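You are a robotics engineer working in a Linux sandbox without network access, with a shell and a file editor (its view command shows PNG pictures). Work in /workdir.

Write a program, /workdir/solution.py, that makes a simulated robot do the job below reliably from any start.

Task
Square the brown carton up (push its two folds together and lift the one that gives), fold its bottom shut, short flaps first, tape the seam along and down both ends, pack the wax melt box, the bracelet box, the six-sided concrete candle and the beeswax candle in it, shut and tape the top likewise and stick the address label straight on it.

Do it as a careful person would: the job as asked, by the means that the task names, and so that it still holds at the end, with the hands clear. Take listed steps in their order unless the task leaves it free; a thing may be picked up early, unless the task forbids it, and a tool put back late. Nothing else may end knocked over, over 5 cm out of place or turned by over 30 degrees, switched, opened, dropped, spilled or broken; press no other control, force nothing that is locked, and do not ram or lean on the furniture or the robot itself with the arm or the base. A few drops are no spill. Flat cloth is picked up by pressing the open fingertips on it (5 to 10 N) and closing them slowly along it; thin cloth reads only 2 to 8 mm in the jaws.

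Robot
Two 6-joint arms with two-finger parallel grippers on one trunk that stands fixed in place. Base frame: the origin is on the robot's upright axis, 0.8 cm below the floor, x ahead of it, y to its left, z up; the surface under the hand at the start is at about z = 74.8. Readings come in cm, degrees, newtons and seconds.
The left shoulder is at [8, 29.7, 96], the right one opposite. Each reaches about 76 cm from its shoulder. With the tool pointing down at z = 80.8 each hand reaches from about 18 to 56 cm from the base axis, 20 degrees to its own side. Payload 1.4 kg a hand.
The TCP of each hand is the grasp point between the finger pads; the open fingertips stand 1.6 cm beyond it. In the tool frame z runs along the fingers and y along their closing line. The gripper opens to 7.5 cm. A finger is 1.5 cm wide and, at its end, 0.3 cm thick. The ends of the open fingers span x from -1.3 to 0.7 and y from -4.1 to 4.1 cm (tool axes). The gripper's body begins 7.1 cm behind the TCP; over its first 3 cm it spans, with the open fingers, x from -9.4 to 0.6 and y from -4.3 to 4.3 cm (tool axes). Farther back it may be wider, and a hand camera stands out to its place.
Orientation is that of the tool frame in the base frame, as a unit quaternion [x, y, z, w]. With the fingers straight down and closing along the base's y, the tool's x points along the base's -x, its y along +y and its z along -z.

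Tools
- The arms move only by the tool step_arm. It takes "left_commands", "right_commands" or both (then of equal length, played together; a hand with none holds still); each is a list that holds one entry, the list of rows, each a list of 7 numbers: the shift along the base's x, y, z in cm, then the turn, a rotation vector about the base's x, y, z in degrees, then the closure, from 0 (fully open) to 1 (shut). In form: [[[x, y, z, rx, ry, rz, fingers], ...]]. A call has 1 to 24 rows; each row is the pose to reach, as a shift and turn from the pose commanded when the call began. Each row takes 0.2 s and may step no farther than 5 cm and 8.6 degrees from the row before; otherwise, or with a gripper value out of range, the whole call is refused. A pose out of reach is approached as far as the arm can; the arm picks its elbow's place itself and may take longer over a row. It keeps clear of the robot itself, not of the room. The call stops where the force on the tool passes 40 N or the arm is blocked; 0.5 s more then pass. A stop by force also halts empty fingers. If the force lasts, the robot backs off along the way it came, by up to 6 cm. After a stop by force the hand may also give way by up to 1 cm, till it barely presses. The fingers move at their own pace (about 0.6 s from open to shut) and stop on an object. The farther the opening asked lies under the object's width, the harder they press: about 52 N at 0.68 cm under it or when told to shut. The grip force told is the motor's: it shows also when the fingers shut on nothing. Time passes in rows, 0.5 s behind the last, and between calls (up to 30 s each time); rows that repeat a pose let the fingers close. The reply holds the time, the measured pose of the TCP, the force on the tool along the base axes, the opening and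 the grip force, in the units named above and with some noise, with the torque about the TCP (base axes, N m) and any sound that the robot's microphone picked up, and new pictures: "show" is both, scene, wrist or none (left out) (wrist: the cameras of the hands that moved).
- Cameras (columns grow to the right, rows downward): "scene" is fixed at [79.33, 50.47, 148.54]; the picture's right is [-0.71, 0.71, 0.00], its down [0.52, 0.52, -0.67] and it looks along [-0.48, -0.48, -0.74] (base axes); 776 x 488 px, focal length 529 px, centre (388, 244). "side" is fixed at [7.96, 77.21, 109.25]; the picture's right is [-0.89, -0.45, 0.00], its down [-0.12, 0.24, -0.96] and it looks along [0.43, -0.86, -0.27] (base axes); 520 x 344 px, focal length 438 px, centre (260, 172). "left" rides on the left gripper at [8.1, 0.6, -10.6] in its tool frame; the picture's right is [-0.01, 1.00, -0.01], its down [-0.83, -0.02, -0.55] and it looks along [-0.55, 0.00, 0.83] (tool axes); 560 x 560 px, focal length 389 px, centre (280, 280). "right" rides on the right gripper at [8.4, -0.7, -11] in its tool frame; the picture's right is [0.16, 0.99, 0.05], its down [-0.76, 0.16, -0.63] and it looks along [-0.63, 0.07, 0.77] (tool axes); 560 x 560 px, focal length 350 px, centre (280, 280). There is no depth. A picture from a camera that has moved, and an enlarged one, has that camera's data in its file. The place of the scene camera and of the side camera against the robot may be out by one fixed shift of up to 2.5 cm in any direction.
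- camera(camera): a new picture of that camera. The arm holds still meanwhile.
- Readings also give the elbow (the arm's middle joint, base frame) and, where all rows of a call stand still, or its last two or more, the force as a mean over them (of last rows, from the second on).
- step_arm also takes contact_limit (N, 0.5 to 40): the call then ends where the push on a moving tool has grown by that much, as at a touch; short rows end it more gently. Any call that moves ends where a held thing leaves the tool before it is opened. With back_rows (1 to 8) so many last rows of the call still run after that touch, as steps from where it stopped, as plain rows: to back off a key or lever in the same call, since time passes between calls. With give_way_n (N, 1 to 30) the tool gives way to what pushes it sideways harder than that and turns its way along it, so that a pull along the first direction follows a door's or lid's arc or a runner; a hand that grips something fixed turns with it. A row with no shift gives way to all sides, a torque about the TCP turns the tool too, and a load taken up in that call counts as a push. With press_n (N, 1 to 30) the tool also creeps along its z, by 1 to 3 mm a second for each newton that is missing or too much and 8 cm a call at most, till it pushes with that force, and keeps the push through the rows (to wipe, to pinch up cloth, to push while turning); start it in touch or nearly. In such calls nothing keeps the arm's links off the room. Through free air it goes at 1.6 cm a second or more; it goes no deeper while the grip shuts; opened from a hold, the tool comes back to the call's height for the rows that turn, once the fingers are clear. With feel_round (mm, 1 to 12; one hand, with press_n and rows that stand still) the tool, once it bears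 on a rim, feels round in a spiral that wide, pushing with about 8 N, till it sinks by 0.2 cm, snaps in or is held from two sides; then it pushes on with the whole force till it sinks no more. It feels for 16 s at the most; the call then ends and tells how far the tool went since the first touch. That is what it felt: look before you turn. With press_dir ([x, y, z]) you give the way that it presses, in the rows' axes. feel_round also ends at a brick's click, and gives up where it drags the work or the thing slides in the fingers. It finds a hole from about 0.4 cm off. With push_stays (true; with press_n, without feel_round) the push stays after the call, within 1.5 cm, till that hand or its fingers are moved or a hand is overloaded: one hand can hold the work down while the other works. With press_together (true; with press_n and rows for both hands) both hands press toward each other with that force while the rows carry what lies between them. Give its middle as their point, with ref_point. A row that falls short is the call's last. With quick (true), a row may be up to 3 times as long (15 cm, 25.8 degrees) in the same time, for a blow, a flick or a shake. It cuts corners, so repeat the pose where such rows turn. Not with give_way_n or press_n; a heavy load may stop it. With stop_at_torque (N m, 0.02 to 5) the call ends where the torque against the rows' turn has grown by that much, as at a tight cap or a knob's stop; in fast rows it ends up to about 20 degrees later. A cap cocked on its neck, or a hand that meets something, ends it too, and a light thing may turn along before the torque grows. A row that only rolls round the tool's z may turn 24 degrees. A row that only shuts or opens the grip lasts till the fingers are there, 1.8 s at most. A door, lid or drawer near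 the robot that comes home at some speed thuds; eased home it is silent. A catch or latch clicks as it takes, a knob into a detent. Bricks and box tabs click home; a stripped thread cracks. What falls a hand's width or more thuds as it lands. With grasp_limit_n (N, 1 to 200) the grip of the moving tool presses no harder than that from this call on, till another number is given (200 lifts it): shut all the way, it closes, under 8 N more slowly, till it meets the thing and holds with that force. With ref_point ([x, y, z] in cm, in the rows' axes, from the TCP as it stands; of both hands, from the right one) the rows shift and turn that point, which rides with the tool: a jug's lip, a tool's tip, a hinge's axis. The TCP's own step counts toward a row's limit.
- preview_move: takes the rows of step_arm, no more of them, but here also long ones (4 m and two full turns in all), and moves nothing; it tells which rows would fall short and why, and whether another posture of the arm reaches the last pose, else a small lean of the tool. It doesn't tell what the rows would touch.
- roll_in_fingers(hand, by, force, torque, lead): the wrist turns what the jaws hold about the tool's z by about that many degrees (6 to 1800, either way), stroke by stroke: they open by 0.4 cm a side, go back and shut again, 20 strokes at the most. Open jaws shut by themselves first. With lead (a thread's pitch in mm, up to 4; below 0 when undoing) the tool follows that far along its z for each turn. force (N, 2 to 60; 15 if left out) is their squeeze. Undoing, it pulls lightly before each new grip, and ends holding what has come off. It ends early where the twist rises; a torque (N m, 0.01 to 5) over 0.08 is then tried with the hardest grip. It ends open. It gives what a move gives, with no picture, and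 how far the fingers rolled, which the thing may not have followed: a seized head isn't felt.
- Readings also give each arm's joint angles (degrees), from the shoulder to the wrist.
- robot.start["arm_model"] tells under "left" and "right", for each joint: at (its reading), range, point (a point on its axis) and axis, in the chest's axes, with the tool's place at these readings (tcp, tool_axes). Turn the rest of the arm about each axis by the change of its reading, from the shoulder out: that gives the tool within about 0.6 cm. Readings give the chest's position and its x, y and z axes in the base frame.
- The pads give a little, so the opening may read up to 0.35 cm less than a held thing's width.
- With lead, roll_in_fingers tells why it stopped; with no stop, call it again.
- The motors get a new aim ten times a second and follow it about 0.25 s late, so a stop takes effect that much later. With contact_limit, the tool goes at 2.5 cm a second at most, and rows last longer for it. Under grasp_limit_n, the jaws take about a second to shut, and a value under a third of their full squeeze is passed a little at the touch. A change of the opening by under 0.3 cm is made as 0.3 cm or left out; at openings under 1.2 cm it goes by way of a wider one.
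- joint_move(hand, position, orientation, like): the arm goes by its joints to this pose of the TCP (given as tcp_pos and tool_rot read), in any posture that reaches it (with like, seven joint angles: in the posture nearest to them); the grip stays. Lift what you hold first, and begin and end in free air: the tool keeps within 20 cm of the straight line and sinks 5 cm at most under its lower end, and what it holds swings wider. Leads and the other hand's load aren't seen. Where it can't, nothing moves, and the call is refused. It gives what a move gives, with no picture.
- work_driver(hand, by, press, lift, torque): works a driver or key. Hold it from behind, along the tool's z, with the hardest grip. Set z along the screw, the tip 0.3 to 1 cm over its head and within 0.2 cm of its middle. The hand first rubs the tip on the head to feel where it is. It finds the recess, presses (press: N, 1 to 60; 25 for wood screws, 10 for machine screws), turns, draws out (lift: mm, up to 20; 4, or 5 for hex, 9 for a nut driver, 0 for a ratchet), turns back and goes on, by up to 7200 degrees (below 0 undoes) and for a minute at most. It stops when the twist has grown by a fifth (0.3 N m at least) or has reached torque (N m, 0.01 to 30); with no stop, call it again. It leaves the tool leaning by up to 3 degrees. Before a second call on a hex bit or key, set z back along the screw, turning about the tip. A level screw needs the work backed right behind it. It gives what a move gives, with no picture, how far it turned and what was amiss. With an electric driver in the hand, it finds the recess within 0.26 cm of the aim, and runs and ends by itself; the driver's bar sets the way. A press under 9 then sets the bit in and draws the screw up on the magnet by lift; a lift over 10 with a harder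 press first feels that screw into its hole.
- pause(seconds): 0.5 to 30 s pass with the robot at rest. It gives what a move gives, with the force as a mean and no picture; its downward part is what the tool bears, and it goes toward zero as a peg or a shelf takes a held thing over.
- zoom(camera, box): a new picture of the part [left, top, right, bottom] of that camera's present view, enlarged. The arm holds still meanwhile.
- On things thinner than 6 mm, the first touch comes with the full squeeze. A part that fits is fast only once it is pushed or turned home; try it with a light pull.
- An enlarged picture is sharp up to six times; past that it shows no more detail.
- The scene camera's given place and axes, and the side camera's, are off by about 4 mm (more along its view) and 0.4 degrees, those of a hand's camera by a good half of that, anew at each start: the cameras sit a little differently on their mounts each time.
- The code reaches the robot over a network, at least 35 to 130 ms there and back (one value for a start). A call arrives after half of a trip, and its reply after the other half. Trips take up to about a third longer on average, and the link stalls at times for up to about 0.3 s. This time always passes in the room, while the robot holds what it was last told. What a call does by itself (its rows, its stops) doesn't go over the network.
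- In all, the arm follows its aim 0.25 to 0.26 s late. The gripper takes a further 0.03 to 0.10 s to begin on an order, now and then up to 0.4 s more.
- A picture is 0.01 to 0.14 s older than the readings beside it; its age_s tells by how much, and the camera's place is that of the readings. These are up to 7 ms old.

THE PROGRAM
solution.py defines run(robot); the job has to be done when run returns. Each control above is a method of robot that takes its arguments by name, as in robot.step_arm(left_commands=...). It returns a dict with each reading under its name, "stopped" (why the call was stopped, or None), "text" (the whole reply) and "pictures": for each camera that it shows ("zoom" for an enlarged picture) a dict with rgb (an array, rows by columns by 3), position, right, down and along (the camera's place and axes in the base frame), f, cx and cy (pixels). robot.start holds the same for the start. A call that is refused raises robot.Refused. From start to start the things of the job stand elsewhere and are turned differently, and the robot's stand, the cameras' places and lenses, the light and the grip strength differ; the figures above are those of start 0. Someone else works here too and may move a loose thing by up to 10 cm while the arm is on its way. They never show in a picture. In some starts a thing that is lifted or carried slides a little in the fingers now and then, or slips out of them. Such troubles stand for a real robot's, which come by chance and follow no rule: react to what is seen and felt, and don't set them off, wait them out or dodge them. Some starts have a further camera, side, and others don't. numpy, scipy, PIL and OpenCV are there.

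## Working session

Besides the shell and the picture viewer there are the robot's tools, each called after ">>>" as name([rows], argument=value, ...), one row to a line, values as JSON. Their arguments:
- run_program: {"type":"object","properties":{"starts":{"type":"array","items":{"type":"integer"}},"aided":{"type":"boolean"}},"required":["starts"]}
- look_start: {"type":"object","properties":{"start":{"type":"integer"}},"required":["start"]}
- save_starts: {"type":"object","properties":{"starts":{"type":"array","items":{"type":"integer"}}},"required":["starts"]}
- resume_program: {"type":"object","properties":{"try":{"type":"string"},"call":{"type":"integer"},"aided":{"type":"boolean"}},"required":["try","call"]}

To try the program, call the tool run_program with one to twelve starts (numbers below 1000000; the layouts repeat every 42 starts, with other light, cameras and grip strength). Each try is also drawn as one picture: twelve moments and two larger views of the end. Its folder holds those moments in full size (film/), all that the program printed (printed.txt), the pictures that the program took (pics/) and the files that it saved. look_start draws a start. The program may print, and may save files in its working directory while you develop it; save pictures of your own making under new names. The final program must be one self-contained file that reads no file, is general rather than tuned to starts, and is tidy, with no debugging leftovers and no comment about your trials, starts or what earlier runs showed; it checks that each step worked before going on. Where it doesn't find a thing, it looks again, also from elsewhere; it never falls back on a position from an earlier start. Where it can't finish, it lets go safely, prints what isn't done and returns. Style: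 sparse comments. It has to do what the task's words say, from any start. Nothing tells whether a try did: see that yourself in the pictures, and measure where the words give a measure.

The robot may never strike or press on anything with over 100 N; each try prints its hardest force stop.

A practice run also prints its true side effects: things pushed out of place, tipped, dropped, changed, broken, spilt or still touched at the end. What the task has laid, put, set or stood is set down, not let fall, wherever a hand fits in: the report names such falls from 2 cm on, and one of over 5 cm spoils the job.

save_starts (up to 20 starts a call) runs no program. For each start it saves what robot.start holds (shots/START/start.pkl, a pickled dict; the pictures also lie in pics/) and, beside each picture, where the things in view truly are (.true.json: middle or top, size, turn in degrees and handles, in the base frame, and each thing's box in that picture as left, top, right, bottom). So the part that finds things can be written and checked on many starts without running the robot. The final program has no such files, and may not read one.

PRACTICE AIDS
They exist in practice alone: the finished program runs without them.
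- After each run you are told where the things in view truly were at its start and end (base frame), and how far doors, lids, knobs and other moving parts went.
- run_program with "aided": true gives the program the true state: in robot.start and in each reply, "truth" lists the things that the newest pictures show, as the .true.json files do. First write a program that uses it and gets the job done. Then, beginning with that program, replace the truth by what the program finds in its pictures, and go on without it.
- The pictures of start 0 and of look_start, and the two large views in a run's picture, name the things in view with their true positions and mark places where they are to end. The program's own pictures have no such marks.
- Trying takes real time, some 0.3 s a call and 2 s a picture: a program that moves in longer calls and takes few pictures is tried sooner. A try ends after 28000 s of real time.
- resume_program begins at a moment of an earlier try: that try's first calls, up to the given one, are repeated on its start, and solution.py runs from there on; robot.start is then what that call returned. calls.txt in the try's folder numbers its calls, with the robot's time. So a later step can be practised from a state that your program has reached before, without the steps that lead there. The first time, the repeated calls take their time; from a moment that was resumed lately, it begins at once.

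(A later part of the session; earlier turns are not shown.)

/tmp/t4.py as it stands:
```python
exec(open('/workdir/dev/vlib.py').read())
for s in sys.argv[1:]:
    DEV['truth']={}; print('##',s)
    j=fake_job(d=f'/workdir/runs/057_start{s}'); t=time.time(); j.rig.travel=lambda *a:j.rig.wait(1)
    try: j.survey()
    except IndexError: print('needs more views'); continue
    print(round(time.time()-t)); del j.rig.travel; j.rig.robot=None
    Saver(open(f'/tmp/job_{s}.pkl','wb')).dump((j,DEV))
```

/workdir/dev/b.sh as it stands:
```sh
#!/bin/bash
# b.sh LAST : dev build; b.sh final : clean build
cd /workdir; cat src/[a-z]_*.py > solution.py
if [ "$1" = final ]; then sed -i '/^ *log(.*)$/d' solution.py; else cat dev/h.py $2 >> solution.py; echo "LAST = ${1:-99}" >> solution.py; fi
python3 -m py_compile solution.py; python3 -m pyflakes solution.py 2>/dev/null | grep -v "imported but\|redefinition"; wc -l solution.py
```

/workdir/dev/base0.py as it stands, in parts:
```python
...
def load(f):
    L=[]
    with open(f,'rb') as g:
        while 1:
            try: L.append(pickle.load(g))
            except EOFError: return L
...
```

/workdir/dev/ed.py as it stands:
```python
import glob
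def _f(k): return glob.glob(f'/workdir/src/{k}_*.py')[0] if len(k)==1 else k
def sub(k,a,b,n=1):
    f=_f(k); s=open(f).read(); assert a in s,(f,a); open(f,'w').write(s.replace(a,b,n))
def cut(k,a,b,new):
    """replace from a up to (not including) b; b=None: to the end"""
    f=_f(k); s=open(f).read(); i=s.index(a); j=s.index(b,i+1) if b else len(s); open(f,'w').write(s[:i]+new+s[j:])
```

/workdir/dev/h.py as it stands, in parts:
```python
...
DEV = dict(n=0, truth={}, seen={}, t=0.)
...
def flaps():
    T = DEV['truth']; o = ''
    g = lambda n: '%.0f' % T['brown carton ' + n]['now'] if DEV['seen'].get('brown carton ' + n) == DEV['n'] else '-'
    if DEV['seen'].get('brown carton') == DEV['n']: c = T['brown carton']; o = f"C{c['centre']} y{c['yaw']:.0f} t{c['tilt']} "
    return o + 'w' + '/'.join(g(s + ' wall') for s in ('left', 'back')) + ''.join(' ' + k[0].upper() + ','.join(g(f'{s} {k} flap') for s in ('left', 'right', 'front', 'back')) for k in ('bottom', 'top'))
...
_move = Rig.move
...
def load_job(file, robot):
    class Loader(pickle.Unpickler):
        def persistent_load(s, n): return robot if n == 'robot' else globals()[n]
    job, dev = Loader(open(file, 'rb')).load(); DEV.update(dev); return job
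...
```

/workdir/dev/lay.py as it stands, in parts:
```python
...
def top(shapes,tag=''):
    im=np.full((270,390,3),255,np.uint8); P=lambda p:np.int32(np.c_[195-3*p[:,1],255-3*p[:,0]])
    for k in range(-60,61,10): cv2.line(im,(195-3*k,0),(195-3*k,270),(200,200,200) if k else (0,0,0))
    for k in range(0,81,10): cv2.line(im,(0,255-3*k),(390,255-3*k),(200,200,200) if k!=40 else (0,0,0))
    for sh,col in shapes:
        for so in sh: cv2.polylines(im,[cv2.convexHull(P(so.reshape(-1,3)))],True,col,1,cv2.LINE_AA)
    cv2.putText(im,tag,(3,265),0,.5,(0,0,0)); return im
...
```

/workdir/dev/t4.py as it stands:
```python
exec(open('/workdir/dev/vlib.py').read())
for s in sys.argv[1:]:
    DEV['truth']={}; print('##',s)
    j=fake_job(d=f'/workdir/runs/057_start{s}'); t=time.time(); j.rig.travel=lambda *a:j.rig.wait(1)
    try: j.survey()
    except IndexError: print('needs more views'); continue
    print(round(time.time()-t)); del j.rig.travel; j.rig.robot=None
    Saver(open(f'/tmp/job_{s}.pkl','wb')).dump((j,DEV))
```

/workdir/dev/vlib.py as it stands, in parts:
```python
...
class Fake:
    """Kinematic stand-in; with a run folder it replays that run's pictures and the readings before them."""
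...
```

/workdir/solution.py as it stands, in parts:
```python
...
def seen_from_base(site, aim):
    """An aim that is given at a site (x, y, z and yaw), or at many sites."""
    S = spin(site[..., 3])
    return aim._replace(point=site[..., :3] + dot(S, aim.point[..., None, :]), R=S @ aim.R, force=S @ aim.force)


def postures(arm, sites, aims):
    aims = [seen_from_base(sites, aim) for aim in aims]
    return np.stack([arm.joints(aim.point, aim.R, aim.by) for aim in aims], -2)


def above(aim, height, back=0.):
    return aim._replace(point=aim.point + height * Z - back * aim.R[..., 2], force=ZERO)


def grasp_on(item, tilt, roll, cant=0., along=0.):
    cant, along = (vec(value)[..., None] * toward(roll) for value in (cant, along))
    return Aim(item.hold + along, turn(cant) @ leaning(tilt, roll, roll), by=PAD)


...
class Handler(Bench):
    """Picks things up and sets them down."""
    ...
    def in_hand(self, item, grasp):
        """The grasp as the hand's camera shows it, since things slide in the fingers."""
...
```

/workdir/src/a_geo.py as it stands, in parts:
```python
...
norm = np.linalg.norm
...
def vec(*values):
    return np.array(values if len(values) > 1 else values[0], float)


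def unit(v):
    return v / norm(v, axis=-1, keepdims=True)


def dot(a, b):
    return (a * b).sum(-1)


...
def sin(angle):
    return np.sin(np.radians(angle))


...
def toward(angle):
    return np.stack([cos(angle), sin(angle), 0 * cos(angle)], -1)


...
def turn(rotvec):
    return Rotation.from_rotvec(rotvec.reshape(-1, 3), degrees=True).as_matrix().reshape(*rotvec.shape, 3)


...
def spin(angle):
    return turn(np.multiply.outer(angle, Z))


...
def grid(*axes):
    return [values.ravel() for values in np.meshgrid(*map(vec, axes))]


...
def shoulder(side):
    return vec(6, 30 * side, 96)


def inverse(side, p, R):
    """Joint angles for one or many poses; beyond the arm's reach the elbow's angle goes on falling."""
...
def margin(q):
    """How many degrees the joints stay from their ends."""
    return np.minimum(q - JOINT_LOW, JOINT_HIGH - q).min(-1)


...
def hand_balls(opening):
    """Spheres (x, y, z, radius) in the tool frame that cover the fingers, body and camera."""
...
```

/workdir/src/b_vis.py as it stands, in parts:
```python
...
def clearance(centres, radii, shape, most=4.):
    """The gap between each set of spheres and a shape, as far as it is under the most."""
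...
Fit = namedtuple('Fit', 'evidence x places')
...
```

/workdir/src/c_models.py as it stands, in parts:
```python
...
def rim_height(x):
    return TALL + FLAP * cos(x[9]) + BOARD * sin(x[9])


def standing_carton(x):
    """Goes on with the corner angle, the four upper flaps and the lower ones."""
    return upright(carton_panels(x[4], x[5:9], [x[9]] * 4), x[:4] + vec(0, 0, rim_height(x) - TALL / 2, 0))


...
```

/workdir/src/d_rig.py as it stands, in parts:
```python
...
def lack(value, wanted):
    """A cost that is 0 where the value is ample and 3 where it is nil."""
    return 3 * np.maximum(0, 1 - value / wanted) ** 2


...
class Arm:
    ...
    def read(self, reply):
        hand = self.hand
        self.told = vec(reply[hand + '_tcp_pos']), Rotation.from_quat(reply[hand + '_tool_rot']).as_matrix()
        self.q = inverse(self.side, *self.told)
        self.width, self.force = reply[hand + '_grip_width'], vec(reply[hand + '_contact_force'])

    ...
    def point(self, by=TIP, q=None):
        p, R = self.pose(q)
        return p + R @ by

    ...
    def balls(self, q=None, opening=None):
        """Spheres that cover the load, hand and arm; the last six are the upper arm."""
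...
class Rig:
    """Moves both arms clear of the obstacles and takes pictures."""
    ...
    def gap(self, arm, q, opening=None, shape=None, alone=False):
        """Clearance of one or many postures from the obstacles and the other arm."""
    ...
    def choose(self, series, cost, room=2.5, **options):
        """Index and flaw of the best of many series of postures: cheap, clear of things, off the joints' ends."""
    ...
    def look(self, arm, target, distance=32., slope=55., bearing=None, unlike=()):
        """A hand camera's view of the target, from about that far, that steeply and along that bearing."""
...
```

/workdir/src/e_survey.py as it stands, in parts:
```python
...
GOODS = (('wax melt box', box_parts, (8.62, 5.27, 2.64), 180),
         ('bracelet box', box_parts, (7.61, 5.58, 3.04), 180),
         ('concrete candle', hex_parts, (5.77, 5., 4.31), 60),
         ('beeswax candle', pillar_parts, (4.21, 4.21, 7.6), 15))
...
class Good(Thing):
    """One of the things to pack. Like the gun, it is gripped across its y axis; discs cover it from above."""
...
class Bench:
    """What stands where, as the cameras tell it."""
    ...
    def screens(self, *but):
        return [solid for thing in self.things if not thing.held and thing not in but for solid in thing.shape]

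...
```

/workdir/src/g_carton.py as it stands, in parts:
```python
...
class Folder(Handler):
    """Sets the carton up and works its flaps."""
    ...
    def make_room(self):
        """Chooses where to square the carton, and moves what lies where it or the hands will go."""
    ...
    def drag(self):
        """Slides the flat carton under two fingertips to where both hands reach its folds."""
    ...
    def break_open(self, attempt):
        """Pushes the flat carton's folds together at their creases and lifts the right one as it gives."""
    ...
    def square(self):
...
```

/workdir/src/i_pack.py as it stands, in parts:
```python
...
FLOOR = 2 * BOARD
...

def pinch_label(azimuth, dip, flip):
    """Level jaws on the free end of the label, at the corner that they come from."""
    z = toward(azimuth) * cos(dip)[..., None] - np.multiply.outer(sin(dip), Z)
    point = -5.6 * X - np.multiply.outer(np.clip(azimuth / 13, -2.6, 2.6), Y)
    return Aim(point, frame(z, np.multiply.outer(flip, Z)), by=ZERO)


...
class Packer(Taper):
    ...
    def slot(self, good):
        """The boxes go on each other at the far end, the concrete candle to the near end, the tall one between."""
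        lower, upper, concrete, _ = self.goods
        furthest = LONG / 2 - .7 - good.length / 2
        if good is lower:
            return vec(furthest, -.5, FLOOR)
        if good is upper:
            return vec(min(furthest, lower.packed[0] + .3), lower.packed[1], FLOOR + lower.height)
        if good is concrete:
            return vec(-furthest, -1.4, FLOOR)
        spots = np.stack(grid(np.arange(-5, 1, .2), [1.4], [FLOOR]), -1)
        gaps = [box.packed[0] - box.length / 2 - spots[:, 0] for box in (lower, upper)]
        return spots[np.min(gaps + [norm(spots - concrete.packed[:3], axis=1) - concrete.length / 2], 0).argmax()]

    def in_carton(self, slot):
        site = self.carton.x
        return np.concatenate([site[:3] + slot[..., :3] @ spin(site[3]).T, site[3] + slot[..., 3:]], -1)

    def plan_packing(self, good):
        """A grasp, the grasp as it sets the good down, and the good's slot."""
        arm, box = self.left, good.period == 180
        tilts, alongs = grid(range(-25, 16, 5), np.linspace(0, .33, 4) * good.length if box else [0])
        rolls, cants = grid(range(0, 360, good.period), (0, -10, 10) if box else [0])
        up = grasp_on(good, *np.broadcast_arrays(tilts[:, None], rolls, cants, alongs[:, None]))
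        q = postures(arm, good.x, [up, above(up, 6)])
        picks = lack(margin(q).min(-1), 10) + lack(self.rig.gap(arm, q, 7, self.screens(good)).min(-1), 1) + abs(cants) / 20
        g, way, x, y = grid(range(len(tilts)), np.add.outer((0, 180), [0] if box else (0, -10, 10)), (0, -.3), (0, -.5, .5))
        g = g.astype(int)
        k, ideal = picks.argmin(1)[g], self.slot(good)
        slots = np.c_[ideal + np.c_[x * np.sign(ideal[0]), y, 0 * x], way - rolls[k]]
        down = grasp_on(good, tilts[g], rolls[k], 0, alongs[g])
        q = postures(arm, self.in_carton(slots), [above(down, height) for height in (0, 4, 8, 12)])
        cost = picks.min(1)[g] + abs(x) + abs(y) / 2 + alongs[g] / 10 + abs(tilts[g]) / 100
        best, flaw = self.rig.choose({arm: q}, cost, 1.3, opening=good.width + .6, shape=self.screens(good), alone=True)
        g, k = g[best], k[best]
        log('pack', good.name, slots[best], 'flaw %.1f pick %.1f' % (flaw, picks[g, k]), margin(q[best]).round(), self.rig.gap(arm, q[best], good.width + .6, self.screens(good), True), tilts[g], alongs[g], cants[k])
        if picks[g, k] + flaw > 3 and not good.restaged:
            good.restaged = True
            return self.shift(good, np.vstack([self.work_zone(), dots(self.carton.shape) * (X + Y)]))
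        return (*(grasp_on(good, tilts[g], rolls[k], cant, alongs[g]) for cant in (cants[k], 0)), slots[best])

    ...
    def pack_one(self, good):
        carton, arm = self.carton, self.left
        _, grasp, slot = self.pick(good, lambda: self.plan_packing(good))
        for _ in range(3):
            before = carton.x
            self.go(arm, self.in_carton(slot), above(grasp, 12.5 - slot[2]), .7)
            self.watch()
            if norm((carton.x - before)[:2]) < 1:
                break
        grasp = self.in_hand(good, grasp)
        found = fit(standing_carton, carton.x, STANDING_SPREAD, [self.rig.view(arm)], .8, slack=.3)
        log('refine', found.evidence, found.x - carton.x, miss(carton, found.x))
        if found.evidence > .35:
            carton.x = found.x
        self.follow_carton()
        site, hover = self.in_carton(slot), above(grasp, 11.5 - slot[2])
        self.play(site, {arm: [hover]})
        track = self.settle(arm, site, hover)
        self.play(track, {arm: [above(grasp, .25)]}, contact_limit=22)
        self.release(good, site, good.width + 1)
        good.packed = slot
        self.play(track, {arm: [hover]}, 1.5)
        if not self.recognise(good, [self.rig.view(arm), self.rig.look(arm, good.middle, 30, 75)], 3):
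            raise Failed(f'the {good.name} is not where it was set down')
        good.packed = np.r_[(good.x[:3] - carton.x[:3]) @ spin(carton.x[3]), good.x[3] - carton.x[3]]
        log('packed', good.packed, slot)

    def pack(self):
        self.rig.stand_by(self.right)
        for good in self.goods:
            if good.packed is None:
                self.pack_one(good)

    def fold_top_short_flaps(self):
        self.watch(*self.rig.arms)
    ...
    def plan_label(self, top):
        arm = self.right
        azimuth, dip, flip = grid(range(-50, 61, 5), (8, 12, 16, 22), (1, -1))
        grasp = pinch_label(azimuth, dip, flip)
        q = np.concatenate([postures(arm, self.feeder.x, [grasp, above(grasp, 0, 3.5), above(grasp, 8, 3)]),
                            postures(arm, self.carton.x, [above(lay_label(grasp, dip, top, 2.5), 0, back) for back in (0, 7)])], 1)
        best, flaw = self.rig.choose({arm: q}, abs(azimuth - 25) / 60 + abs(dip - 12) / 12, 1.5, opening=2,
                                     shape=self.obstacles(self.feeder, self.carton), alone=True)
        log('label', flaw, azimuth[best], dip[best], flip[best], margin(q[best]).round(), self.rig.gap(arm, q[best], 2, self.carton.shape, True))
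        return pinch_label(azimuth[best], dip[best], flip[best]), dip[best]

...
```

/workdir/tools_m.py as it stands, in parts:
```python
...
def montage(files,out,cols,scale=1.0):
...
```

```bash
cd /workdir && cp /tmp/t4.py /tmp/lay.py dev/ && cat > dev/t5.py <<'E'
__name__='x'
exec(open('/workdir/dev/lay.py').read())
def kin(s):
    f=Fake(start=pickle.load(open(f'/workdir/runs/057_start{s}/start.pkl','rb'))); j=load_job(f'/tmp/job_{s}.pkl',f); j.rig.robot=f; f.rig=j.rig
    return j
Bench.recognise=lambda *a,**k:True
Rig.view=lambda *a:None
_take=Handler.take
Handler.take=lambda s,arm,th,w,*a:_take(s,arm,th,(-1,9),*a)
_coax=Handler.coax
def coax(s,g): _coax(s,g); g.x[:3]-=4*unit((g.x[:3]-shoulder(1))*[1,1,0])
Handler.coax=coax
def wt(s): s.carton.x[4]=90
Folder.watch_tube=wt
Folder.watch=lambda s,*arms:[s.rig.look(a,s.carton.x[:3]+rim_height(s.carton.x)*Z,32,50) for a in arms]
Handler.in_hand=lambda s,i,g:g
roller_state=lambda *a:()
miss=lambda *a:''
fit=lambda m,x,*a,**k:Fit(.6,x,None)
_sb=Rig.stand_by
_log=log
def log(*a):
    if a[0] not in('roller','refine','packed','tops','shrink','shift'): print(*a)
def mv(s,paths,*a,**k):
    fr=[f for f in traceback.extract_stack() if f.name not in ('mv','travel','grip','go','play')]
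    m={arm.hand[0]:round(min(margin(inverse(arm.side,*o[:2])) for o in paths[arm])) for arm in paths}
    _move(s,paths,*a,**k)
    (c1,r1),(c2,r2)=(arm.balls() for arm in s.arms); gap=(cdist(c1,c2)-r2-r1[:,None]).min()
    if min(m.values())<-1 or gap<1: print('  !',fr[-1].name,fr[-1].lineno,m,'gap %.1f'%gap)
Rig.move=mv
ims=[]
for s in sys.argv[1:]:
    j=kin(s); print('##',s,j.carton.x); t=time.time(); t0=DEV['t']
    S=[(j.screens(),(190,190,190)),(j.fixed,(0,0,0))]
    try:
        j.make_room()
        def sb(r,arm):
            j.carton.x[:4]=j.goal; _sb(r,arm)
        Rig.stand_by=sb
        j.drag(); Rig.stand_by=_sb; S+=[(j.screens(),(200,0,0))]; j.break_open(0); j.carton.x[4]=40; j.square()
        for st in j.STEPS[3:]: getattr(j,st)()
        S+=[(j.carton.shape,(0,0,255))]
    except Failed as e: print('FAILED',e,[f.name for f in traceback.extract_tb(e.__traceback__)])
    Rig.stand_by=_sb
    print(round(time.time()-t),round(DEV['t']-t0)); ims.append(top(S,s))
montage(ims,'/workdir/view/a.png',3,1)
E
python3 dev/t5.py 4 6 2>&1 | cut -c1-220
```

```text
## 4 [ 32.47  -1.16  73.52 -21.33   2.1 ]
site [ 42.    10.    73.52 -90.  ] flaw 0.0 cost 0.7 [50. 39. 39. 34.] [52. 46. 21. 10. 19. 18.]
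site [40.   -1.   73.52 90.  ] flaw 0.0 cost 0.2 [38. 36. 38.] [39. 38. 42. 25.  9.]
site [47.   -2.   73.52 30.  ] flaw 0.0 cost 0.1 [28.  9. 36.] [56. 43. 10. 27. 27. 26. 12. 11. 10. 20.]
  ! roll 47 {'r': -2} gap 6.9
  ! roll 47 {'r': 24} gap -0.1
  ! roll 47 {'r': 28} gap -0.7
side 0.0 -8.0 14.0 168.0 [11. 12. 13. 13. 13. 13. 15. 14. 13. 12. 12. 12. 11.]
side 0.0 -24.0 20.0 276.0 [15. 15. 14. 14. 17. 23. 12. 20. 26. 26. 26. 26. 23.]
site [42.   10.   73.52 70.  ] flaw 0.2 cost 1.2 [50. 17. 48. 17. 14. 40.  8.] [41. 10. 54. 35. 25.]
  ! open_top 45 {'r': 6} gap 0.7
pack wax melt box [  5.51   0.     0.7  180.  ] flaw 7.5 pick 0.0 [30. 30. 29. 21.] [-0.76  0.04  1.88  2.55] 15.0 0.9432513156093707 0.0
pack wax melt box [  5.51   0.     0.7  180.  ] flaw 7.5 pick 0.0 [30. 30. 29. 21.] [-0.76  0.04  1.88  2.55] 15.0 0.9432513156093707 0.0
pack bracelet box [5.81 0.   3.33 0.  ] flaw 0.2 pick 0.0 [35. 31. 23. 14.] [1.   1.74 2.17 3.17] 0.0 0.0 0.0
pack concrete candle [ -6.78  -0.9    0.7  -50.  ] flaw 6.0 pick 5.8 [7. 7. 7. 7.] [-0.51  1.01  1.01  1.16] -25.0 0.0 0.0
pack concrete candle [ -6.78  -0.9    0.7  -50.  ] flaw 5.8 pick 0.0 [6. 6. 6. 6.] [-0.43  1.07  1.07  1.63] -20.0 0.0 0.0
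pack beeswax candle [ -1.6   1.4   0.7 -10. ] flaw 0.1 pick 0.0 [26. 26. 22. 13.] [1.11 1.11 1.72 2.72] 0.0 0.0 0.0
site [52.   -3.   73.52 30.  ] flaw 1.5 cost 1.1 [32. 16. 43.] [55. 42.  9. 26. 31. 28. 11. 10.  9. 27.]
  ! fold_long_flaps 383 {'r': 38} gap -1.0
  ! roll 47 {'r': 23} gap -0.3
  ! roll 47 {'r': 27} gap -0.9
label 0.017987875278750242 35.0 12.0 1.0 [24. 20. 21. 27. 20.] [4.   4.   4.   0.44 3.01]
11 787
## 6 [ 53.25  17.78  74.29 -99.9    2.1 ]
site [ 46.     8.    74.29 -90.  ] flaw 0.7 cost 0.8 [40. 36. 34. 26.] [47. 42.  5.  9. 17. 16.]
site [45.   -3.   74.29 75.  ] flaw 0.1 cost 1.3 [16. 18. 30.] [43. 38. 38. 29.  8.]
site [47.   -2.   74.29 30.  ] flaw 0.0 cost 0.1 [29. 10. 33.] [55. 44. 10. 27. 28. 27. 12. 11. 11. 17.]
  ! roll 47 {'r': 24} gap -0.1
  ! roll 47 {'r': 28} gap -0.7
side 0.13160855594881804 -8.0 14.0 228.0 [ 9. 13. 15. 15. 11. 11. 12. 11. 10. 10. 10. 10.  8.]
side 0.0 -24.0 20.0 336.0 [11. 15. 15. 15. 23. 23. 23. 23. 23. 23. 23. 23. 20.]
site [44.   11.   74.29 70.  ] flaw 1.4 cost 2.3 [45.  6. 41. 23.  7. 36.  3.] [39. 15. 55. 25. 10.]
  ! open_top 45 {'r': -3} gap 0.9
pack wax melt box [  5.39   0.     0.7  180.  ] flaw 7.7 pick 22.7 [23. 23. 22. 14.] [-0.78 -0.02  1.8   2.5 ] 15.0 0.0 -10.0
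pack wax melt box [  5.39   0.     0.7  180.  ] flaw 7.7 pick 0.0 [23. 23. 22. 14.] [-0.78 -0.02  1.8   2.5 ] 15.0 0.0 0.0
pack bracelet box [  5.69  -0.     3.4  180.  ] flaw 0.1 pick 0.0 [29. 25. 17.  9.] [1.11 1.65 2.1  3.14] 0.0 0.0 0.0
pack concrete candle [ -7.13  -0.9    0.7  -50.  ] flaw 6.4 pick 0.0 [6. 6. 6. 6.] [-0.54  1.56  1.61  2.25] -5.0 0.0 0.0
pack concrete candle [ -7.13  -0.9    0.7  -50.  ] flaw 6.4 pick 0.0 [8. 8. 8. 8.] [-0.58  1.52  1.52  2.29] -10.0 0.0 0.0
pack beeswax candle [-2.   1.4  0.7  0. ] flaw 0.0 pick 0.0 [21. 21. 19. 10.] [1.17 1.17 1.68 2.79] 0.0 0.0 0.0
site [53.   -3.   74.29 30.  ] flaw 2.4 cost 0.7 [37. 20. 37.] [53. 42.  9. 25. 32. 24. 11. 11. 11. 27.]
  ! fold_long_flaps 383 {'r': 36} gap -0.9
  ! fold_long_flaps 385 {'l': -4} gap 2.2
  ! roll 47 {'r': 23} gap -0.3
  ! roll 47 {'r': 27} gap -1.0
label 0.0 -25.0 12.0 -1.0 [30. 26. 27. 21. 10.] [-2.1  -1.9   4.    0.22  2.75]
  ! label 170 {'l': -3} gap 1.6
  ! label 171 {'l': 7} gap -0.6
  ! label 173 {'l': 23, 'r': 21} gap -1.6
10 784
```

```bash
cd /workdir && cat > /tmp/t6.py <<'E'
__name__='x'
exec(open('/workdir/dev/lay.py').read())
g=Good(*GOODS[0],vec(0,0,0)); h=Good(*GOODS[2],vec(0,0,0))
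for fl in (-60,-75,-90):
  C=standing_carton(vec(0,0,0,0,90,0,fl,0,fl,90))
  for good,sx in ((g,5.5),(h,6.9)):
    for roll in (0,180):
      for tilt in (-25,-15,-5,5,15):
        o=[]
        for along in (-2.8,0,2.8) if good is g else (0,):
            a=seen_from_base(vec(sx,0,.7,0),grasp_on(good,tilt,roll,0,along)); B=hand_balls(good.width+.6); c=a.point+(B[:,:3]-a.by)@a.R.T
            gaps=np.array([[clearance(c[i:i+1],B[i:i+1,3],[s]) for s in C] for i in range(len(c))]); i,k=np.unravel_index(gaps.argmin(),gaps.shape)
            o.append(f'{gaps.min():.1f} ball{B[i].round(1)} panel{k}')
        if fl==-60 or roll==180: print(fl,good.name[:4],roll,tilt,' | '.join(o))
E
python3 /tmp/t6.py | sed 's/  */ /g'
```

```text
-60 wax 0 -25 -3.0 ball[ -4.4 0. -10. 2.9] panel10 | -2.8 ball[ -4.4 0. -13. 2.9] panel10 | -1.9 ball[ -4.4 0. -13. 2.9] panel10
-60 wax 0 -15 -1.3 ball[-7. -4.1 -4.6 1.2] panel9 | -2.6 ball[ -4.4 0. -10. 2.9] panel10 | -2.1 ball[ -4.4 0. -10. 2.9] panel10
-60 wax 0 -5 -0.9 ball[-8.4 -4.1 -6.7 1.5] panel9 | -0.9 ball[-5.4 -4.1 -4.6 1.2] panel9 | -2.3 ball[ -4.4 0. -10. 2.9] panel10
-60 wax 0 5 -1.1 ball[-8.4 -4.1 -6.7 1.5] panel10 | -1.4 ball[-5.9 -4.1 -6.7 1.5] panel9 | -1.6 ball[-3.4 -4.1 -6.7 1.5] panel9
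-60 wax 0 15 0.3 ball[ 8.5 0. -11.5 1.9] panel4 | -1.2 ball[-7. -4.1 -4.6 1.2] panel9 | -1.5 ball[-5.9 -4.1 -6.7 1.5] panel10
-60 wax 180 -25 0.8 ball[-1.1 -3.2 1.3 0.2] panel11 | 0.8 ball[-1.1 -3.2 1.3 0.2] panel11 | 1.1 ball[-8.4 -1.4 -6.7 1.5] panel3
-60 wax 180 -15 0.9 ball[-1.1 -3.2 1.3 0.2] panel11 | 0.9 ball[-1.1 -3.2 1.3 0.2] panel11 | 1.3 ball[-1.1 -3.2 1.3 0.2] panel2
-60 wax 180 -5 -0.3 ball[ 8.5 0. -11.5 1.9] panel10 | 1.1 ball[-1.1 -3.2 1.3 0.2] panel11 | 1.2 ball[ 0.4 -3.2 1.3 0.2] panel11
-60 wax 180 5 -0.9 ball[ 8.5 0. -11.5 1.9] panel10 | -1.3 ball[ 8.5 0. -11.5 1.9] panel10 | 0.1 ball[ 8.5 0. -11.5 1.9] panel10
-60 wax 180 15 -0.7 ball[-0.9 -4.1 -6.7 1.5] panel9 | -0.5 ball[ 6. 0. -12. 0.6] panel10 | -1.6 ball[ 8.5 0. -11.5 1.9] panel10
-60 conc 0 -25 -2.5 ball[ -4.4 0. -13. 2.9] panel10
-60 conc 0 -15 -2.3 ball[ -4.4 0. -10. 2.9] panel10
-60 conc 0 -5 -1.2 ball[-3.4 -4. -6.7 1.5] panel10
-60 conc 0 5 -1.2 ball[-8.4 -4. -6.7 1.5] panel10
-60 conc 0 15 -1.0 ball[-5.4 -4. -4.6 1.2] panel9
-60 conc 180 -25 2.0 ball[-8.4 -4. -6.7 1.5] panel0
-60 conc 180 -15 2.0 ball[-8.4 -4. -6.7 1.5] panel0
-60 conc 180 -5 1.5 ball[ 8.5 0. -11.5 1.9] panel10
-60 conc 180 5 -0.9 ball[ 8.5 0. -11.5 1.9] panel10
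-60 conc 180 15 -0.3 ball[ 8.5 0. -11.5 1.9] panel10
-75 wax 180 -25 0.8 ball[-1.1 -3.2 1.3 0.2] panel11 | 0.8 ball[-1.1 -3.2 1.3 0.2] panel11 | 1.1 ball[-8.4 -1.4 -6.7 1.5] panel3
-75 wax 180 -15 0.9 ball[-1.1 -3.2 1.3 0.2] panel11 | 0.9 ball[-1.1 -3.2 1.3 0.2] panel11 | 1.3 ball[-1.1 -3.2 1.3 0.2] panel2
-75 wax 180 -5 1.1 ball[-1.1 -3.2 1.3 0.2] panel11 | 1.1 ball[-1.1 -3.2 1.3 0.2] panel11 | 1.2 ball[ 0.4 -3.2 1.3 0.2] panel11
-75 wax 180 5 -0.3 ball[ 8.5 0. -11.5 1.9] panel10 | 0.2 ball[ 8.5 0. -11.5 1.9] panel10 | 0.9 ball[ 8.5 0. -11.5 1.9] panel10
-75 wax 180 15 -0.7 ball[-0.9 -4.1 -6.7 1.5] panel9 | -2.0 ball[ 8.5 0. -11.5 1.9] panel10 | -1.4 ball[ 8.5 0. -11.5 1.9] panel10
-75 conc 180 -25 2.0 ball[-8.4 -4. -6.7 1.5] panel0
-75 conc 180 -15 2.0 ball[-8.4 -4. -6.7 1.5] panel0
-75 conc 180 -5 2.0 ball[-8.4 -4. -6.7 1.5] panel0
-75 conc 180 5 1.0 ball[ 8.5 0. -11.5 1.9] panel10
-75 conc 180 15 -0.6 ball[ 8.5 0. -11.5 1.9] panel10
-90 wax 180 -25 0.8 ball[-1.1 -3.2 1.3 0.2] panel11 | 0.8 ball[-1.1 -3.2 1.3 0.2] panel11 | 1.1 ball[-8.4 -1.4 -6.7 1.5] panel3
-90 wax 180 -15 0.9 ball[-1.1 -3.2 1.3 0.2] panel11 | 0.9 ball[-1.1 -3.2 1.3 0.2] panel11 | 1.3 ball[-1.1 -3.2 1.3 0.2] panel2
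-90 wax 180 -5 1.1 ball[-1.1 -3.2 1.3 0.2] panel11 | 1.1 ball[-1.1 -3.2 1.3 0.2] panel11 | 1.2 ball[ 0.4 -3.2 1.3 0.2] panel11
-90 wax 180 5 0.6 ball[-0.9 -4.1 -6.7 1.5] panel9 | 1.1 ball[ 0.4 -3.2 1.3 0.2] panel11 | 1.1 ball[ 0.4 -3.2 1.3 0.2] panel11
-90 wax 180 15 -0.7 ball[-0.9 -4.1 -6.7 1.5] panel9 | -0.3 ball[ 8.5 0. -11.5 1.9] panel10 | -0.3 ball[ 8.5 0. -11.5 1.9] panel10
-90 conc 180 -25 2.0 ball[-8.4 -4. -6.7 1.5] panel0
-90 conc 180 -15 2.0 ball[-8.4 -4. -6.7 1.5] panel0
-90 conc 180 -5 2.0 ball[-8.4 -4. -6.7 1.5] panel0
-90 conc 180 5 2.0 ball[-8.4 -4. -6.7 1.5] panel1
-90 conc 180 15 0.8 ball[-0.9 -4. -6.7 1.5] panel9
```

```bash
cd /workdir && sed 's/^for s in sys.argv.*/for s in []:/; s/^montage.*//' dev/t5.py > dev/kin.py && cat >> dev/kin.py <<'E'
def upto(s,last):
    global log
    j=kin(s); L=log; log=lambda *a:None
    j.make_room()
    def sb(r,arm):
        j.carton.x[:4]=j.goal; _sb(r,arm)
    Rig.stand_by=sb; Rig.move=_move
    j.drag(); Rig.stand_by=_sb; j.break_open(0); j.carton.x[4]=40; j.square()
    for st in j.STEPS[3:last+1]: getattr(j,st)()
    log=L; Rig.move=mv
    return j
E
cat > /tmp/t6.py <<'E'
exec(open('/workdir/dev/kin.py').read())
j=upto('4',8); g=j.goods[0]; print(j.carton.x,g.x)
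for way in (0,180):
  for tilt in (-25,-15,-5):
    down=grasp_on(g,tilt,0); q=postures(j.left,j.in_carton(vec(5.5,0,.7,way)),[above(down,h) for h in (0,4,8,12)])
    print(way,tilt,q[0].round(),margin(q).round(),j.rig.gap(j.left,q,6,j.screens(g),True), [margin(postures(j.left,g.x,[grasp_on(g,tilt,r)])).round() for r in (0,180)])
E
python3 /tmp/t6.py
```

```text
[ 42.    10.    73.52  70.    90.     0.   -60.     0.   -60.    90.  ] [56.   38.   73.52 90.    0.    0.    0.99]
0 -25 [ 7. 51. 89. 46. 67. 78.] [37. 33. 26. 19.] [-2.86 -1.11 -1.42  2.16] [array([-17.]), array([26.])]
0 -15 [10. 47. 92. 43. 77. 82.] [33. 33. 28. 20.] [-2.65 -1.18  0.37  2.23] [array([-1.]), array([27.])]
0 -5 [14. 44. 94. 42. 86. 87.] [28. 28. 29. 21.] [-1.09 -1.08  1.8   2.36] [array([13.]), array([25.])]
180 -25 [ 37.  53.  86.  49. 115. -69.] [36. 30. 23. 16.] [-1.17 -0.81  1.8   1.8 ] [array([-17.]), array([26.])]
180 -15 [ 34.  48.  90.  45. 106. -73.] [40. 33. 26. 19.] [-1.27  0.38  1.8   2.03] [array([-1.]), array([27.])]
180 -5 [ 30.  45.  93.  43.  96. -78.] [37. 35. 28. 20.] [-1.16  1.51  1.8   2.32] [array([13.]), array([25.])]
```

```bash
cd /workdir && cat >> /tmp/t6.py <<'E'
c,r=j.left.balls(q[0],6); C=j.screens(g)
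gaps=np.array([[clearance(c[i:i+1],r[i:i+1],[s]) for s in C] for i in range(len(c))]); i,k=np.unravel_index(gaps.argmin(),gaps.shape)
print(i,len(c),k,(c[i]-j.carton.x[:3])@spin(70),r[i],hand_balls(6)[i],len(j.left.load),(C[k]-j.carton.x[:3])@spin(70),g.hold,g.height)
E
python3 /tmp/t6.py | tail -12
```

```text
[ 42.    10.    73.52  70.    90.     0.   -60.     0.   -60.    90.  ] [56.   38.   73.52 90.    0.    0.    0.99]
0 -25 [ 7. 51. 89. 46. 67. 78.] [37. 33. 26. 19.] [-2.86 -1.11 -1.42  2.16] [array([-17.]), array([26.])]
0 -15 [10. 47. 92. 43. 77. 82.] [33. 33. 28. 20.] [-2.65 -1.18  0.37  2.23] [array([-1.]), array([27.])]
0 -5 [14. 44. 94. 42. 86. 87.] [28. 28. 29. 21.] [-1.09 -1.08  1.8   2.36] [array([13.]), array([25.])]
180 -25 [ 37.  53.  86.  49. 115. -69.] [36. 30. 23. 16.] [-1.17 -0.81  1.8   1.8 ] [array([-17.]), array([26.])]
180 -15 [ 34.  48.  90.  45. 106. -73.] [40. 33. 26. 19.] [-1.27  0.38  1.8   2.03] [array([-1.]), array([27.])]
180 -5 [ 30.  45.  93.  43.  96. -78.] [37. 35. 28. 20.] [-1.16  1.51  1.8   2.32] [array([13.]), array([25.])]Traceback (most recent call last):
  File "/tmp/t6.py", line 9, in <module>
    print(i,len(c),k,(c[i]-j.carton.x[:3])@spin(70),r[i],hand_balls(6)[i],len(j.left.load),(C[k]-j.carton.x[:3])@spin(70),g.hold,g.height)
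                                                         ~~~~~~~~~~~~~^^^
IndexError: index 59 is out of bounds for axis 0 with size 59
```

```bash
cd /workdir && python3 - <<'E'
exec(open('dev/ed.py').read())
sub('i','''def pinch_label(''','''def canted(good, grasp, rotvec):
    """The grasp as it sets the good down on one edge, which keeps the wrist off the long flaps."""
    S = turn(rotvec)
    return grasp._replace(point=dot(S, grasp.point[..., None, :]) + good.width / 2 * sin(norm(rotvec, axis=-1))[..., None] * Z,
                          R=S @ grasp.R)


def pinch_label(''')
cut('i','        g, way, x, y = grid(','        if picks[g, k] + flaw','''        g, way, x, y, lean = grid(range(len(tilts)), np.add.outer((0, 180), [0] if box else (0, -10, 10)), (0, -.3),
                                  (0, -.5, .5, -1, 1), (0, -6, 6, -11, 11) if good.height < good.length else [0])
        g = g.astype(int)
        k, ideal = picks.argmin(1)[g], self.slot(good)
        slots = np.c_[ideal + np.c_[x * np.sign(ideal[0]), y, 0 * x], way - rolls[k]]
        leans = lean[:, None] * toward(rolls[k])
        down = canted(good, grasp_on(good, tilts[g], rolls[k], 0, alongs[g]), leans)
        q = postures(arm, self.in_carton(slots), [above(down, height) for height in (0, 4, 8, 12)])
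        cost = picks.min(1)[g] + abs(x) + abs(y) / 4 + alongs[g] / 10 + abs(tilts[g]) / 100 + abs(lean) / 25
        best, flaw = self.rig.choose({arm: q}, cost, 1.3, opening=good.width + .6, shape=self.screens(good), alone=True)
        g, k = g[best], k[best]
        log('pack', good.name, slots[best], 'flaw %.1f pick %.1f' % (flaw, picks[g, k]), margin(q[best]).round(), self.rig.gap(arm, q[best], good.width + .6, self.screens(good), True), tilts[g], alongs[g], cants[k], lean[best])
''')
sub('i',"for cant in (cants[k], 0)), slots[best])","for cant in (cants[k], 0)), leans[best], slots[best])")
sub('i','''"""A grasp, the grasp as it sets the good down, and the good's slot."""''','''"""A grasp, the grasp once the good is lifted, the cant to set it down with, and its slot."""''')
sub('i',"_, grasp, slot = self.pick","_, grasp, lean, slot = self.pick")
sub('i',"grasp = self.in_hand(good, grasp)","grasp = canted(good, self.in_hand(good, grasp), lean)")
sub('i',"return vec(furthest, -.5, FLOOR)","return vec(furthest, 0, FLOOR)")
sub('i',"return vec(-furthest, -1.4, FLOOR)","return vec(-furthest, -.5, FLOOR)")
sub('i','''                self.pack_one(good)
''','''                self.pack_one(good)
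        self.things = [thing for thing in self.things if thing not in self.goods]
''')
sub('i','''        best, flaw = self.rig.choose({arm: q}, abs(azimuth - 25) / 60 + abs(dip - 12) / 12, 1.5, opening=2,
                                     shape''','''        cost = abs(azimuth - 25) / 60 + abs(dip - 12) / 12 + lack(self.rig.gap(arm, q[:, :3], 2, self.carton.shape, True).min(1), 1.5)
        best, flaw = self.rig.choose({arm: q}, cost, 1.5, opening=2, shape''')
E
python3 dev/t5.py 4 6 9 2>&1 | grep -v "roll 47\|^side" | cut -c1-220 > /tmp/o1.txt &  python3 dev/t5.py 3 12 16 2>&1 | grep -v "roll 47\|^side" | cut -c1-220 > /tmp/o2.txt; wait; cat /tmp/o1.txt /tmp/o2.txt | sed 's/  */ /g'
```

```text
## 4 [ 32.47 -1.16 73.52 -21.33 2.1 ]
site [ 42. 10. 73.52 -90. ] flaw 0.0 cost 0.7 [50. 39. 39. 34.] [52. 46. 21. 10. 19. 18.]
site [40. -1. 73.52 90. ] flaw 0.0 cost 0.2 [38. 36. 38.] [39. 38. 42. 25. 9.]
site [47. -2. 73.52 30. ] flaw 0.0 cost 0.1 [28. 9. 36.] [56. 43. 10. 27. 27. 26. 12. 11. 10. 20.]
site [42. 10. 73.52 70. ] flaw 0.2 cost 1.2 [50. 17. 48. 17. 14. 40. 8.] [41. 10. 54. 35. 25.]
 ! open_top 52 {'r': 6} gap 0.7
pack wax melt box [5.51 0. 0.7 0. ] flaw 0.2 pick 0.0 [38. 38. 37. 29.] [0.93 0.93 0.93 1.7 ] -5.0 0.0 0.0 6.0
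pack bracelet box [5.81 0.5 3.33 0. ] flaw 0.0 pick 0.0 [35. 31. 23. 15.] [1.24 1.24 1.67 2.71] 0.0 0.0 0.0 0.0
pack concrete candle [ -6.78 -0.5 0.7 -60. ] flaw 0.3 pick 6.9 [13. 13. 13. 13.] [0.89 1.31 1.36 2.36] -10.0 0.0 0.0 -6.0
pack concrete candle [ -6.78 -0.5 0.7 -60. ] flaw 0.0 pick 0.0 [11. 11. 11. 11.] [1.29 1.29 1.35 2.5 ] -5.0 0.0 0.0 -6.0
pack beeswax candle [ -1.4 1.4 0.7 190. ] flaw 0.1 pick 0.0 [35. 28. 20. 11.] [1.08 1.11 1.72 2.72] 0.0 0.0 0.0 0.0
site [49. -5. 73.52 30. ] flaw 0.0 cost 0.4 [29. 11. 46.] [57. 41. 10. 25. 32. 31. 11. 10. 9. 23.]
 ! fold_long_flaps 383 {'r': 37} gap -1.1
label 0.017987875278750242 35.0 12.0 1.0 [24. 20. 21. 25. 17.] [4. 4. 4. 0.44 3.01]
15 769
## 6 [ 53.25 17.78 74.29 -99.9 2.1 ]
site [ 46. 8. 74.29 -90. ] flaw 0.7 cost 0.8 [40. 36. 34. 26.] [47. 42. 5. 9. 17. 16.]
site [45. -3. 74.29 75. ] flaw 0.1 cost 1.3 [16. 18. 30.] [43. 38. 38. 29. 8.]
site [47. -2. 74.29 30. ] flaw 0.0 cost 0.1 [29. 10. 33.] [55. 44. 10. 27. 28. 27. 12. 11. 11. 17.]
site [44. 11. 74.29 70. ] flaw 1.4 cost 2.3 [45. 6. 41. 23. 7. 36. 3.] [39. 15. 55. 25. 10.]
 ! open_top 52 {'r': -3} gap 0.9
pack wax melt box [ 5.39 0.5 0.7 180. ] flaw 5.1 pick 22.7 [23. 23. 22. 14.] [-0.39 -0.02 1.3 2. ] 15.0 0.0 -10.0 0.0
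pack wax melt box [ 5.39 0. 0.7 180. ] flaw 0.4 pick 0.4 [32. 32. 32. 25.] [0.85 0.85 0.85 1.64] -5.0 0.0 0.0 6.0
pack bracelet box [ 5.69 -0. 3.4 180. ] flaw 0.1 pick 0.0 [29. 25. 17. 9.] [1.11 1.65 2.1 3.14] 0.0 0.0 0.0 0.0
pack concrete candle [ -7.13 -0.5 0.7 -60. ] flaw 0.1 pick 0.0 [16. 16. 16. 16.] [1.04 1.63 1.65 2.72] -5.0 0.0 0.0 -6.0
pack beeswax candle [-2. 1.4 0.7 0. ] flaw 0.0 pick 0.0 [21. 21. 19. 10.] [1.17 1.17 1.68 2.79] 0.0 0.0 0.0 0.0
site [49. -5. 74.29 30. ] flaw 0.0 cost 0.4 [33. 12. 43.] [56. 41. 10. 25. 33. 32. 12. 12. 10. 23.]
 ! fold_long_flaps 383 {'r': 37} gap -1.1
label 0.04427630590778797 60.0 22.0 1.0 [24. 22. 22. 15. 15.] [4. 4. 4. 0.59 3.68]
14 768
## 9 [ 42.67 6.78 74.63 -70.39 2.1 ]
site [ 42. 10. 74.63 -90. ] flaw 0.0 cost 0.7 [45. 35. 36. 29.] [51. 47. 22. 11. 19. 18.]
site [41. -1. 74.63 85. ] flaw 0.0 cost 0.2 [30. 29. 35.] [40. 38. 40. 28. 11.]
site [47. -2. 74.63 30. ] flaw 0.0 cost 0.1 [29. 11. 33.] [55. 44. 10. 28. 25. 23. 13. 12. 11. 18.]
site [39. 11. 74.63 75. ] flaw 0.3 cost 1.5 [40. 22. 40. 13. 13. 40. 7.] [42. 10. 51. 39. 29.]
 ! open_top 52 {'r': 8} gap 0.4
pack wax melt box [ 5.44 0. 0.7 180. ] flaw 0.3 pick 0.1 [42. 42. 36. 28.] [0.88 0.88 0.88 1.66] -5.0 0.0 0.0 6.0
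pack bracelet box [ 5.74 -0. 3.37 180. ] flaw 0.1 pick 0.0 [39. 31. 23. 14.] [1.09 1.7 2.14 3.16] 0.0 0.0 0.0 0.0
pack concrete candle [ -6.92 0. 0.7 -120. ] flaw 0.3 pick 0.6 [8. 8. 8. 8.] [0.94 0.94 0.98 1.97] -10.0 0.0 0.0 -6.0
pack beeswax candle [-1.6 1.4 0.7 75. ] flaw 0.1 pick 0.0 [37. 29. 21. 12.] [1.04 1.04 1.68 2.78] 0.0 0.0 0.0 0.0
site [49. -5. 74.63 30. ] flaw 0.0 cost 0.4 [33. 12. 43.] [57. 42. 10. 25. 30. 29. 12. 11. 10. 23.]
 ! fold_long_flaps 383 {'r': 38} gap -1.1
label 0.1783563978432682 -30.0 16.0 -1.0 [14. 12. 13. 15. 8.] [4. 4. 4. 0.43 2.89]
 ! label 181 {'l': 25} gap -1.5
 ! label 183 {'l': 35, 'r': 15} gap -1.6
 ! label 185 {'l': 31} gap 0.8
13 743
## 3 [ 47.37 -0.43 75.11 -70.92 2.1 ]
site [ 44. 8. 75.11 -90. ] flaw 0.0 cost 0.7 [48. 39. 39. 35.] [45. 40. 9. 10. 18. 17.]
site [44. -6. 75.11 75. ] flaw 0.0 cost 1.1 [22. 21. 30.] [37. 34. 35. 25. 9.]
site [47. -2. 75.11 30. ] flaw 0.0 cost 0.1 [28. 10. 35.] [50. 43. 12. 30. 27. 26. 14. 14. 13. 14.]
site [45. 8. 75.11 65. ] flaw 2.2 cost 1.6 [44. 2. 40. 21. 5. 35. 1.] [34. 14. 52. 28. 14.]
 ! open_top 52 {'r': -3} gap 0.5
pack wax melt box [5.8 0. 0.7 0. ] flaw 0.8 pick 38.3 [35. 35. 32. 24.] [0.64 1.13 1.13 1.78] -10.0 0.0 10.0 6.0
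coax 0.0019171248067138312 270.0 -0.25 50.0 20.0 0.0 -77.46108332837335
coax 0.0 270.0 -0.25 40.0 20.0 0.0 -77.46108332837335
pack wax melt box [ 5.8 0. 0.7 180. ] flaw 0.3 pick 0.5 [37. 37. 32. 24.] [0.86 1.12 1.12 1.85] -5.0 2.6406533540834873 -10.0 6.0
pack bracelet box [ 6.1 0.5 3.15 180. ] flaw 0.2 pick 0.0 [31. 26. 18. 9.] [1.01 1.44 1.84 2.78] 0.0 0.0 0.0 0.0
pack concrete candle [ -6.85 -0.5 0.7 -60. ] flaw 0.0 pick 0.0 [15. 15. 15. 15.] [1.22 1.36 1.41 2.55] -5.0 0.0 0.0 -6.0
pack beeswax candle [-1.2 1.4 0.7 0. ] flaw 0.2 pick 0.0 [22. 22. 18. 9.] [1.02 1.02 1.48 2.74] -5.0 0.0 0.0 0.0
site [49. -4. 75.11 30. ] flaw 0.0 cost 0.3 [29. 10. 47.] [62. 44. 12. 28. 30. 29. 11. 11. 9. 25.]
 ! fold_long_flaps 383 {'r': 36} gap -1.2
label 0.0 25.0 12.0 1.0 [34. 33. 34. 20. 12.] [4. 4. 4. 0.46 2.93]
14 803
## 12 [ 50.82 17.15 73.75 -124.32 2.1 ]
site [ 42. 10. 73.75 -90. ] flaw 0.0 cost 0.7 [46. 38. 38. 30.] [51. 47. 23. 11. 19. 18.]
site [41. -1. 73.75 85. ] flaw 0.0 cost 0.2 [32. 31. 37.] [40. 37. 40. 28. 12.]
site [47. -2. 73.75 30. ] flaw 0.0 cost 0.1 [28. 9. 34.] [55. 44. 10. 28. 28. 27. 12. 12. 11. 18.]
site [41. 12. 73.75 70. ] flaw 0.0 cost 1.3 [47. 12. 46. 23. 13. 36. 9.] [38. 10. 51. 34. 23.]
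 ! open_top 52 {'r': 0} gap 0.9
pack wax melt box [5.61 0. 0.7 0. ] flaw 0.3 pick 0.0 [32. 32. 32. 30.] [0.89 0.99 0.99 1.75] -5.0 0.0 0.0 6.0
pack bracelet box [ 5.61 -0. 3.27 0. ] flaw 1.9 pick 53.0 [26. 26. 23. 14.] [0.28 1.8 2.2 3.16] 15.0 0.0 -10.0 0.0
pack bracelet box [ 5.91 0.5 3.27 180. ] flaw 0.0 pick 0.0 [29. 29. 24. 16.] [1.2 1.3 1.72 2.72] 0.0 0.0 0.0 0.0
pack concrete candle [ -6.97 -1.5 0.7 -170. ] flaw 0.4 pick 48.2 [ 9. 9. 10. 10.] [0.82 1.08 1.08 1.93] -15.0 0.0 0.0 -6.0
pack concrete candle [ -6.97 -0.5 0.7 -300. ] flaw 0.0 pick 0.0 [16. 16. 16. 16.] [1.16 1.48 1.51 2.64] -5.0 0.0 0.0 -6.0
pack beeswax candle [ -1.6 1.4 0.7 -130. ] flaw 0.0 pick 0.0 [32. 31. 23. 14.] [1.18 1.25 1.76 2.79] 0.0 0.0 0.0 0.0
site [50. -3. 73.75 33. ] flaw 0.0 cost 0.4 [30. 10. 46.] [61. 41. 10. 24. 33. 33. 12. 13. 13. 25.]
 ! fold_long_flaps 383 {'r': 36} gap -1.1
label 0.016927741272568294 45.0 12.0 1.0 [13. 9. 10. 16. 12.] [4. 4. 4. 0.41 3.28]
15 751
## 16 [ 39.73 3.53 74.59 -77.19 2.1 ]
site [ 44. 8. 74.59 -90. ] flaw 0.1 cost 0.7 [48. 38. 38. 34.] [51. 46. 15. 9. 17. 15.]
site [40. 0. 74.59 85. ] flaw 0.0 cost 0.2 [33. 33. 39.] [42. 39. 41. 30. 10.]
site [47. -2. 74.59 30. ] flaw 0.0 cost 0.1 [29. 11. 35.] [56. 44. 10. 28. 29. 28. 12. 12. 12. 19.]
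site [42. 9. 74.59 65. ] flaw 0.5 cost 1.0 [47. 9. 44. 22. 11. 36. 7.] [41. 7. 51. 41. 31.]
 ! open_top 52 {'r': 5} gap 0.9
pack wax melt box [5.3 0. 0.7 0. ] flaw 0.9 pick 6.7 [32. 32. 32. 28.] [0.59 0.98 0.98 1.89] 0.0 0.9236406643662657 0.0 6.0
pack wax melt box [ 5.6 0. 0.7 180. ] flaw 0.2 pick 0.7 [34. 34. 34. 28.] [0.98 0.98 0.98 1.89] 0.0 2.7709219930987974 0.0 6.0
pack bracelet box [ 5.9 0.5 3.27 180. ] flaw 0.0 pick 0.0 [29. 30. 22. 13.] [1.2 1.29 1.71 2.72] 0.0 0.0 0.0 0.0
pack concrete candle [ -6.91 -0.5 0.7 -180. ] flaw 5.4 pick 1.0 [24. 24. 24. 24.] [-0.45 1.51 1.51 1.88] -25.0 0.0 0.0 -6.0
pack concrete candle [ -6.91 -0.5 0.7 -120. ] flaw 0.0 pick 0.2 [16. 16. 16. 16.] [1.19 1.41 1.46 2.59] -5.0 0.0 0.0 -6.0
pack beeswax candle [ -1.4 1.4 0.7 -10. ] flaw 0.1 pick 0.0 [32. 28. 20. 12.] [1.05 1.19 1.77 2.75] 0.0 0.0 0.0 0.0
site [48. -5. 74.59 30. ] flaw 0.0 cost 0.3 [29. 10. 47.] [56. 42. 10. 25. 34. 33. 12. 11. 10. 23.]
 ! fold_long_flaps 383 {'r': 38} gap -1.2
label 0.0 40.0 12.0 1.0 [26. 23. 23. 21. 14.] [4. 4. 4. 0.42 3.1 ]
14 810
```

```bash
cd /workdir; dev/b.sh 99
```

```text
1962 solution.py
```

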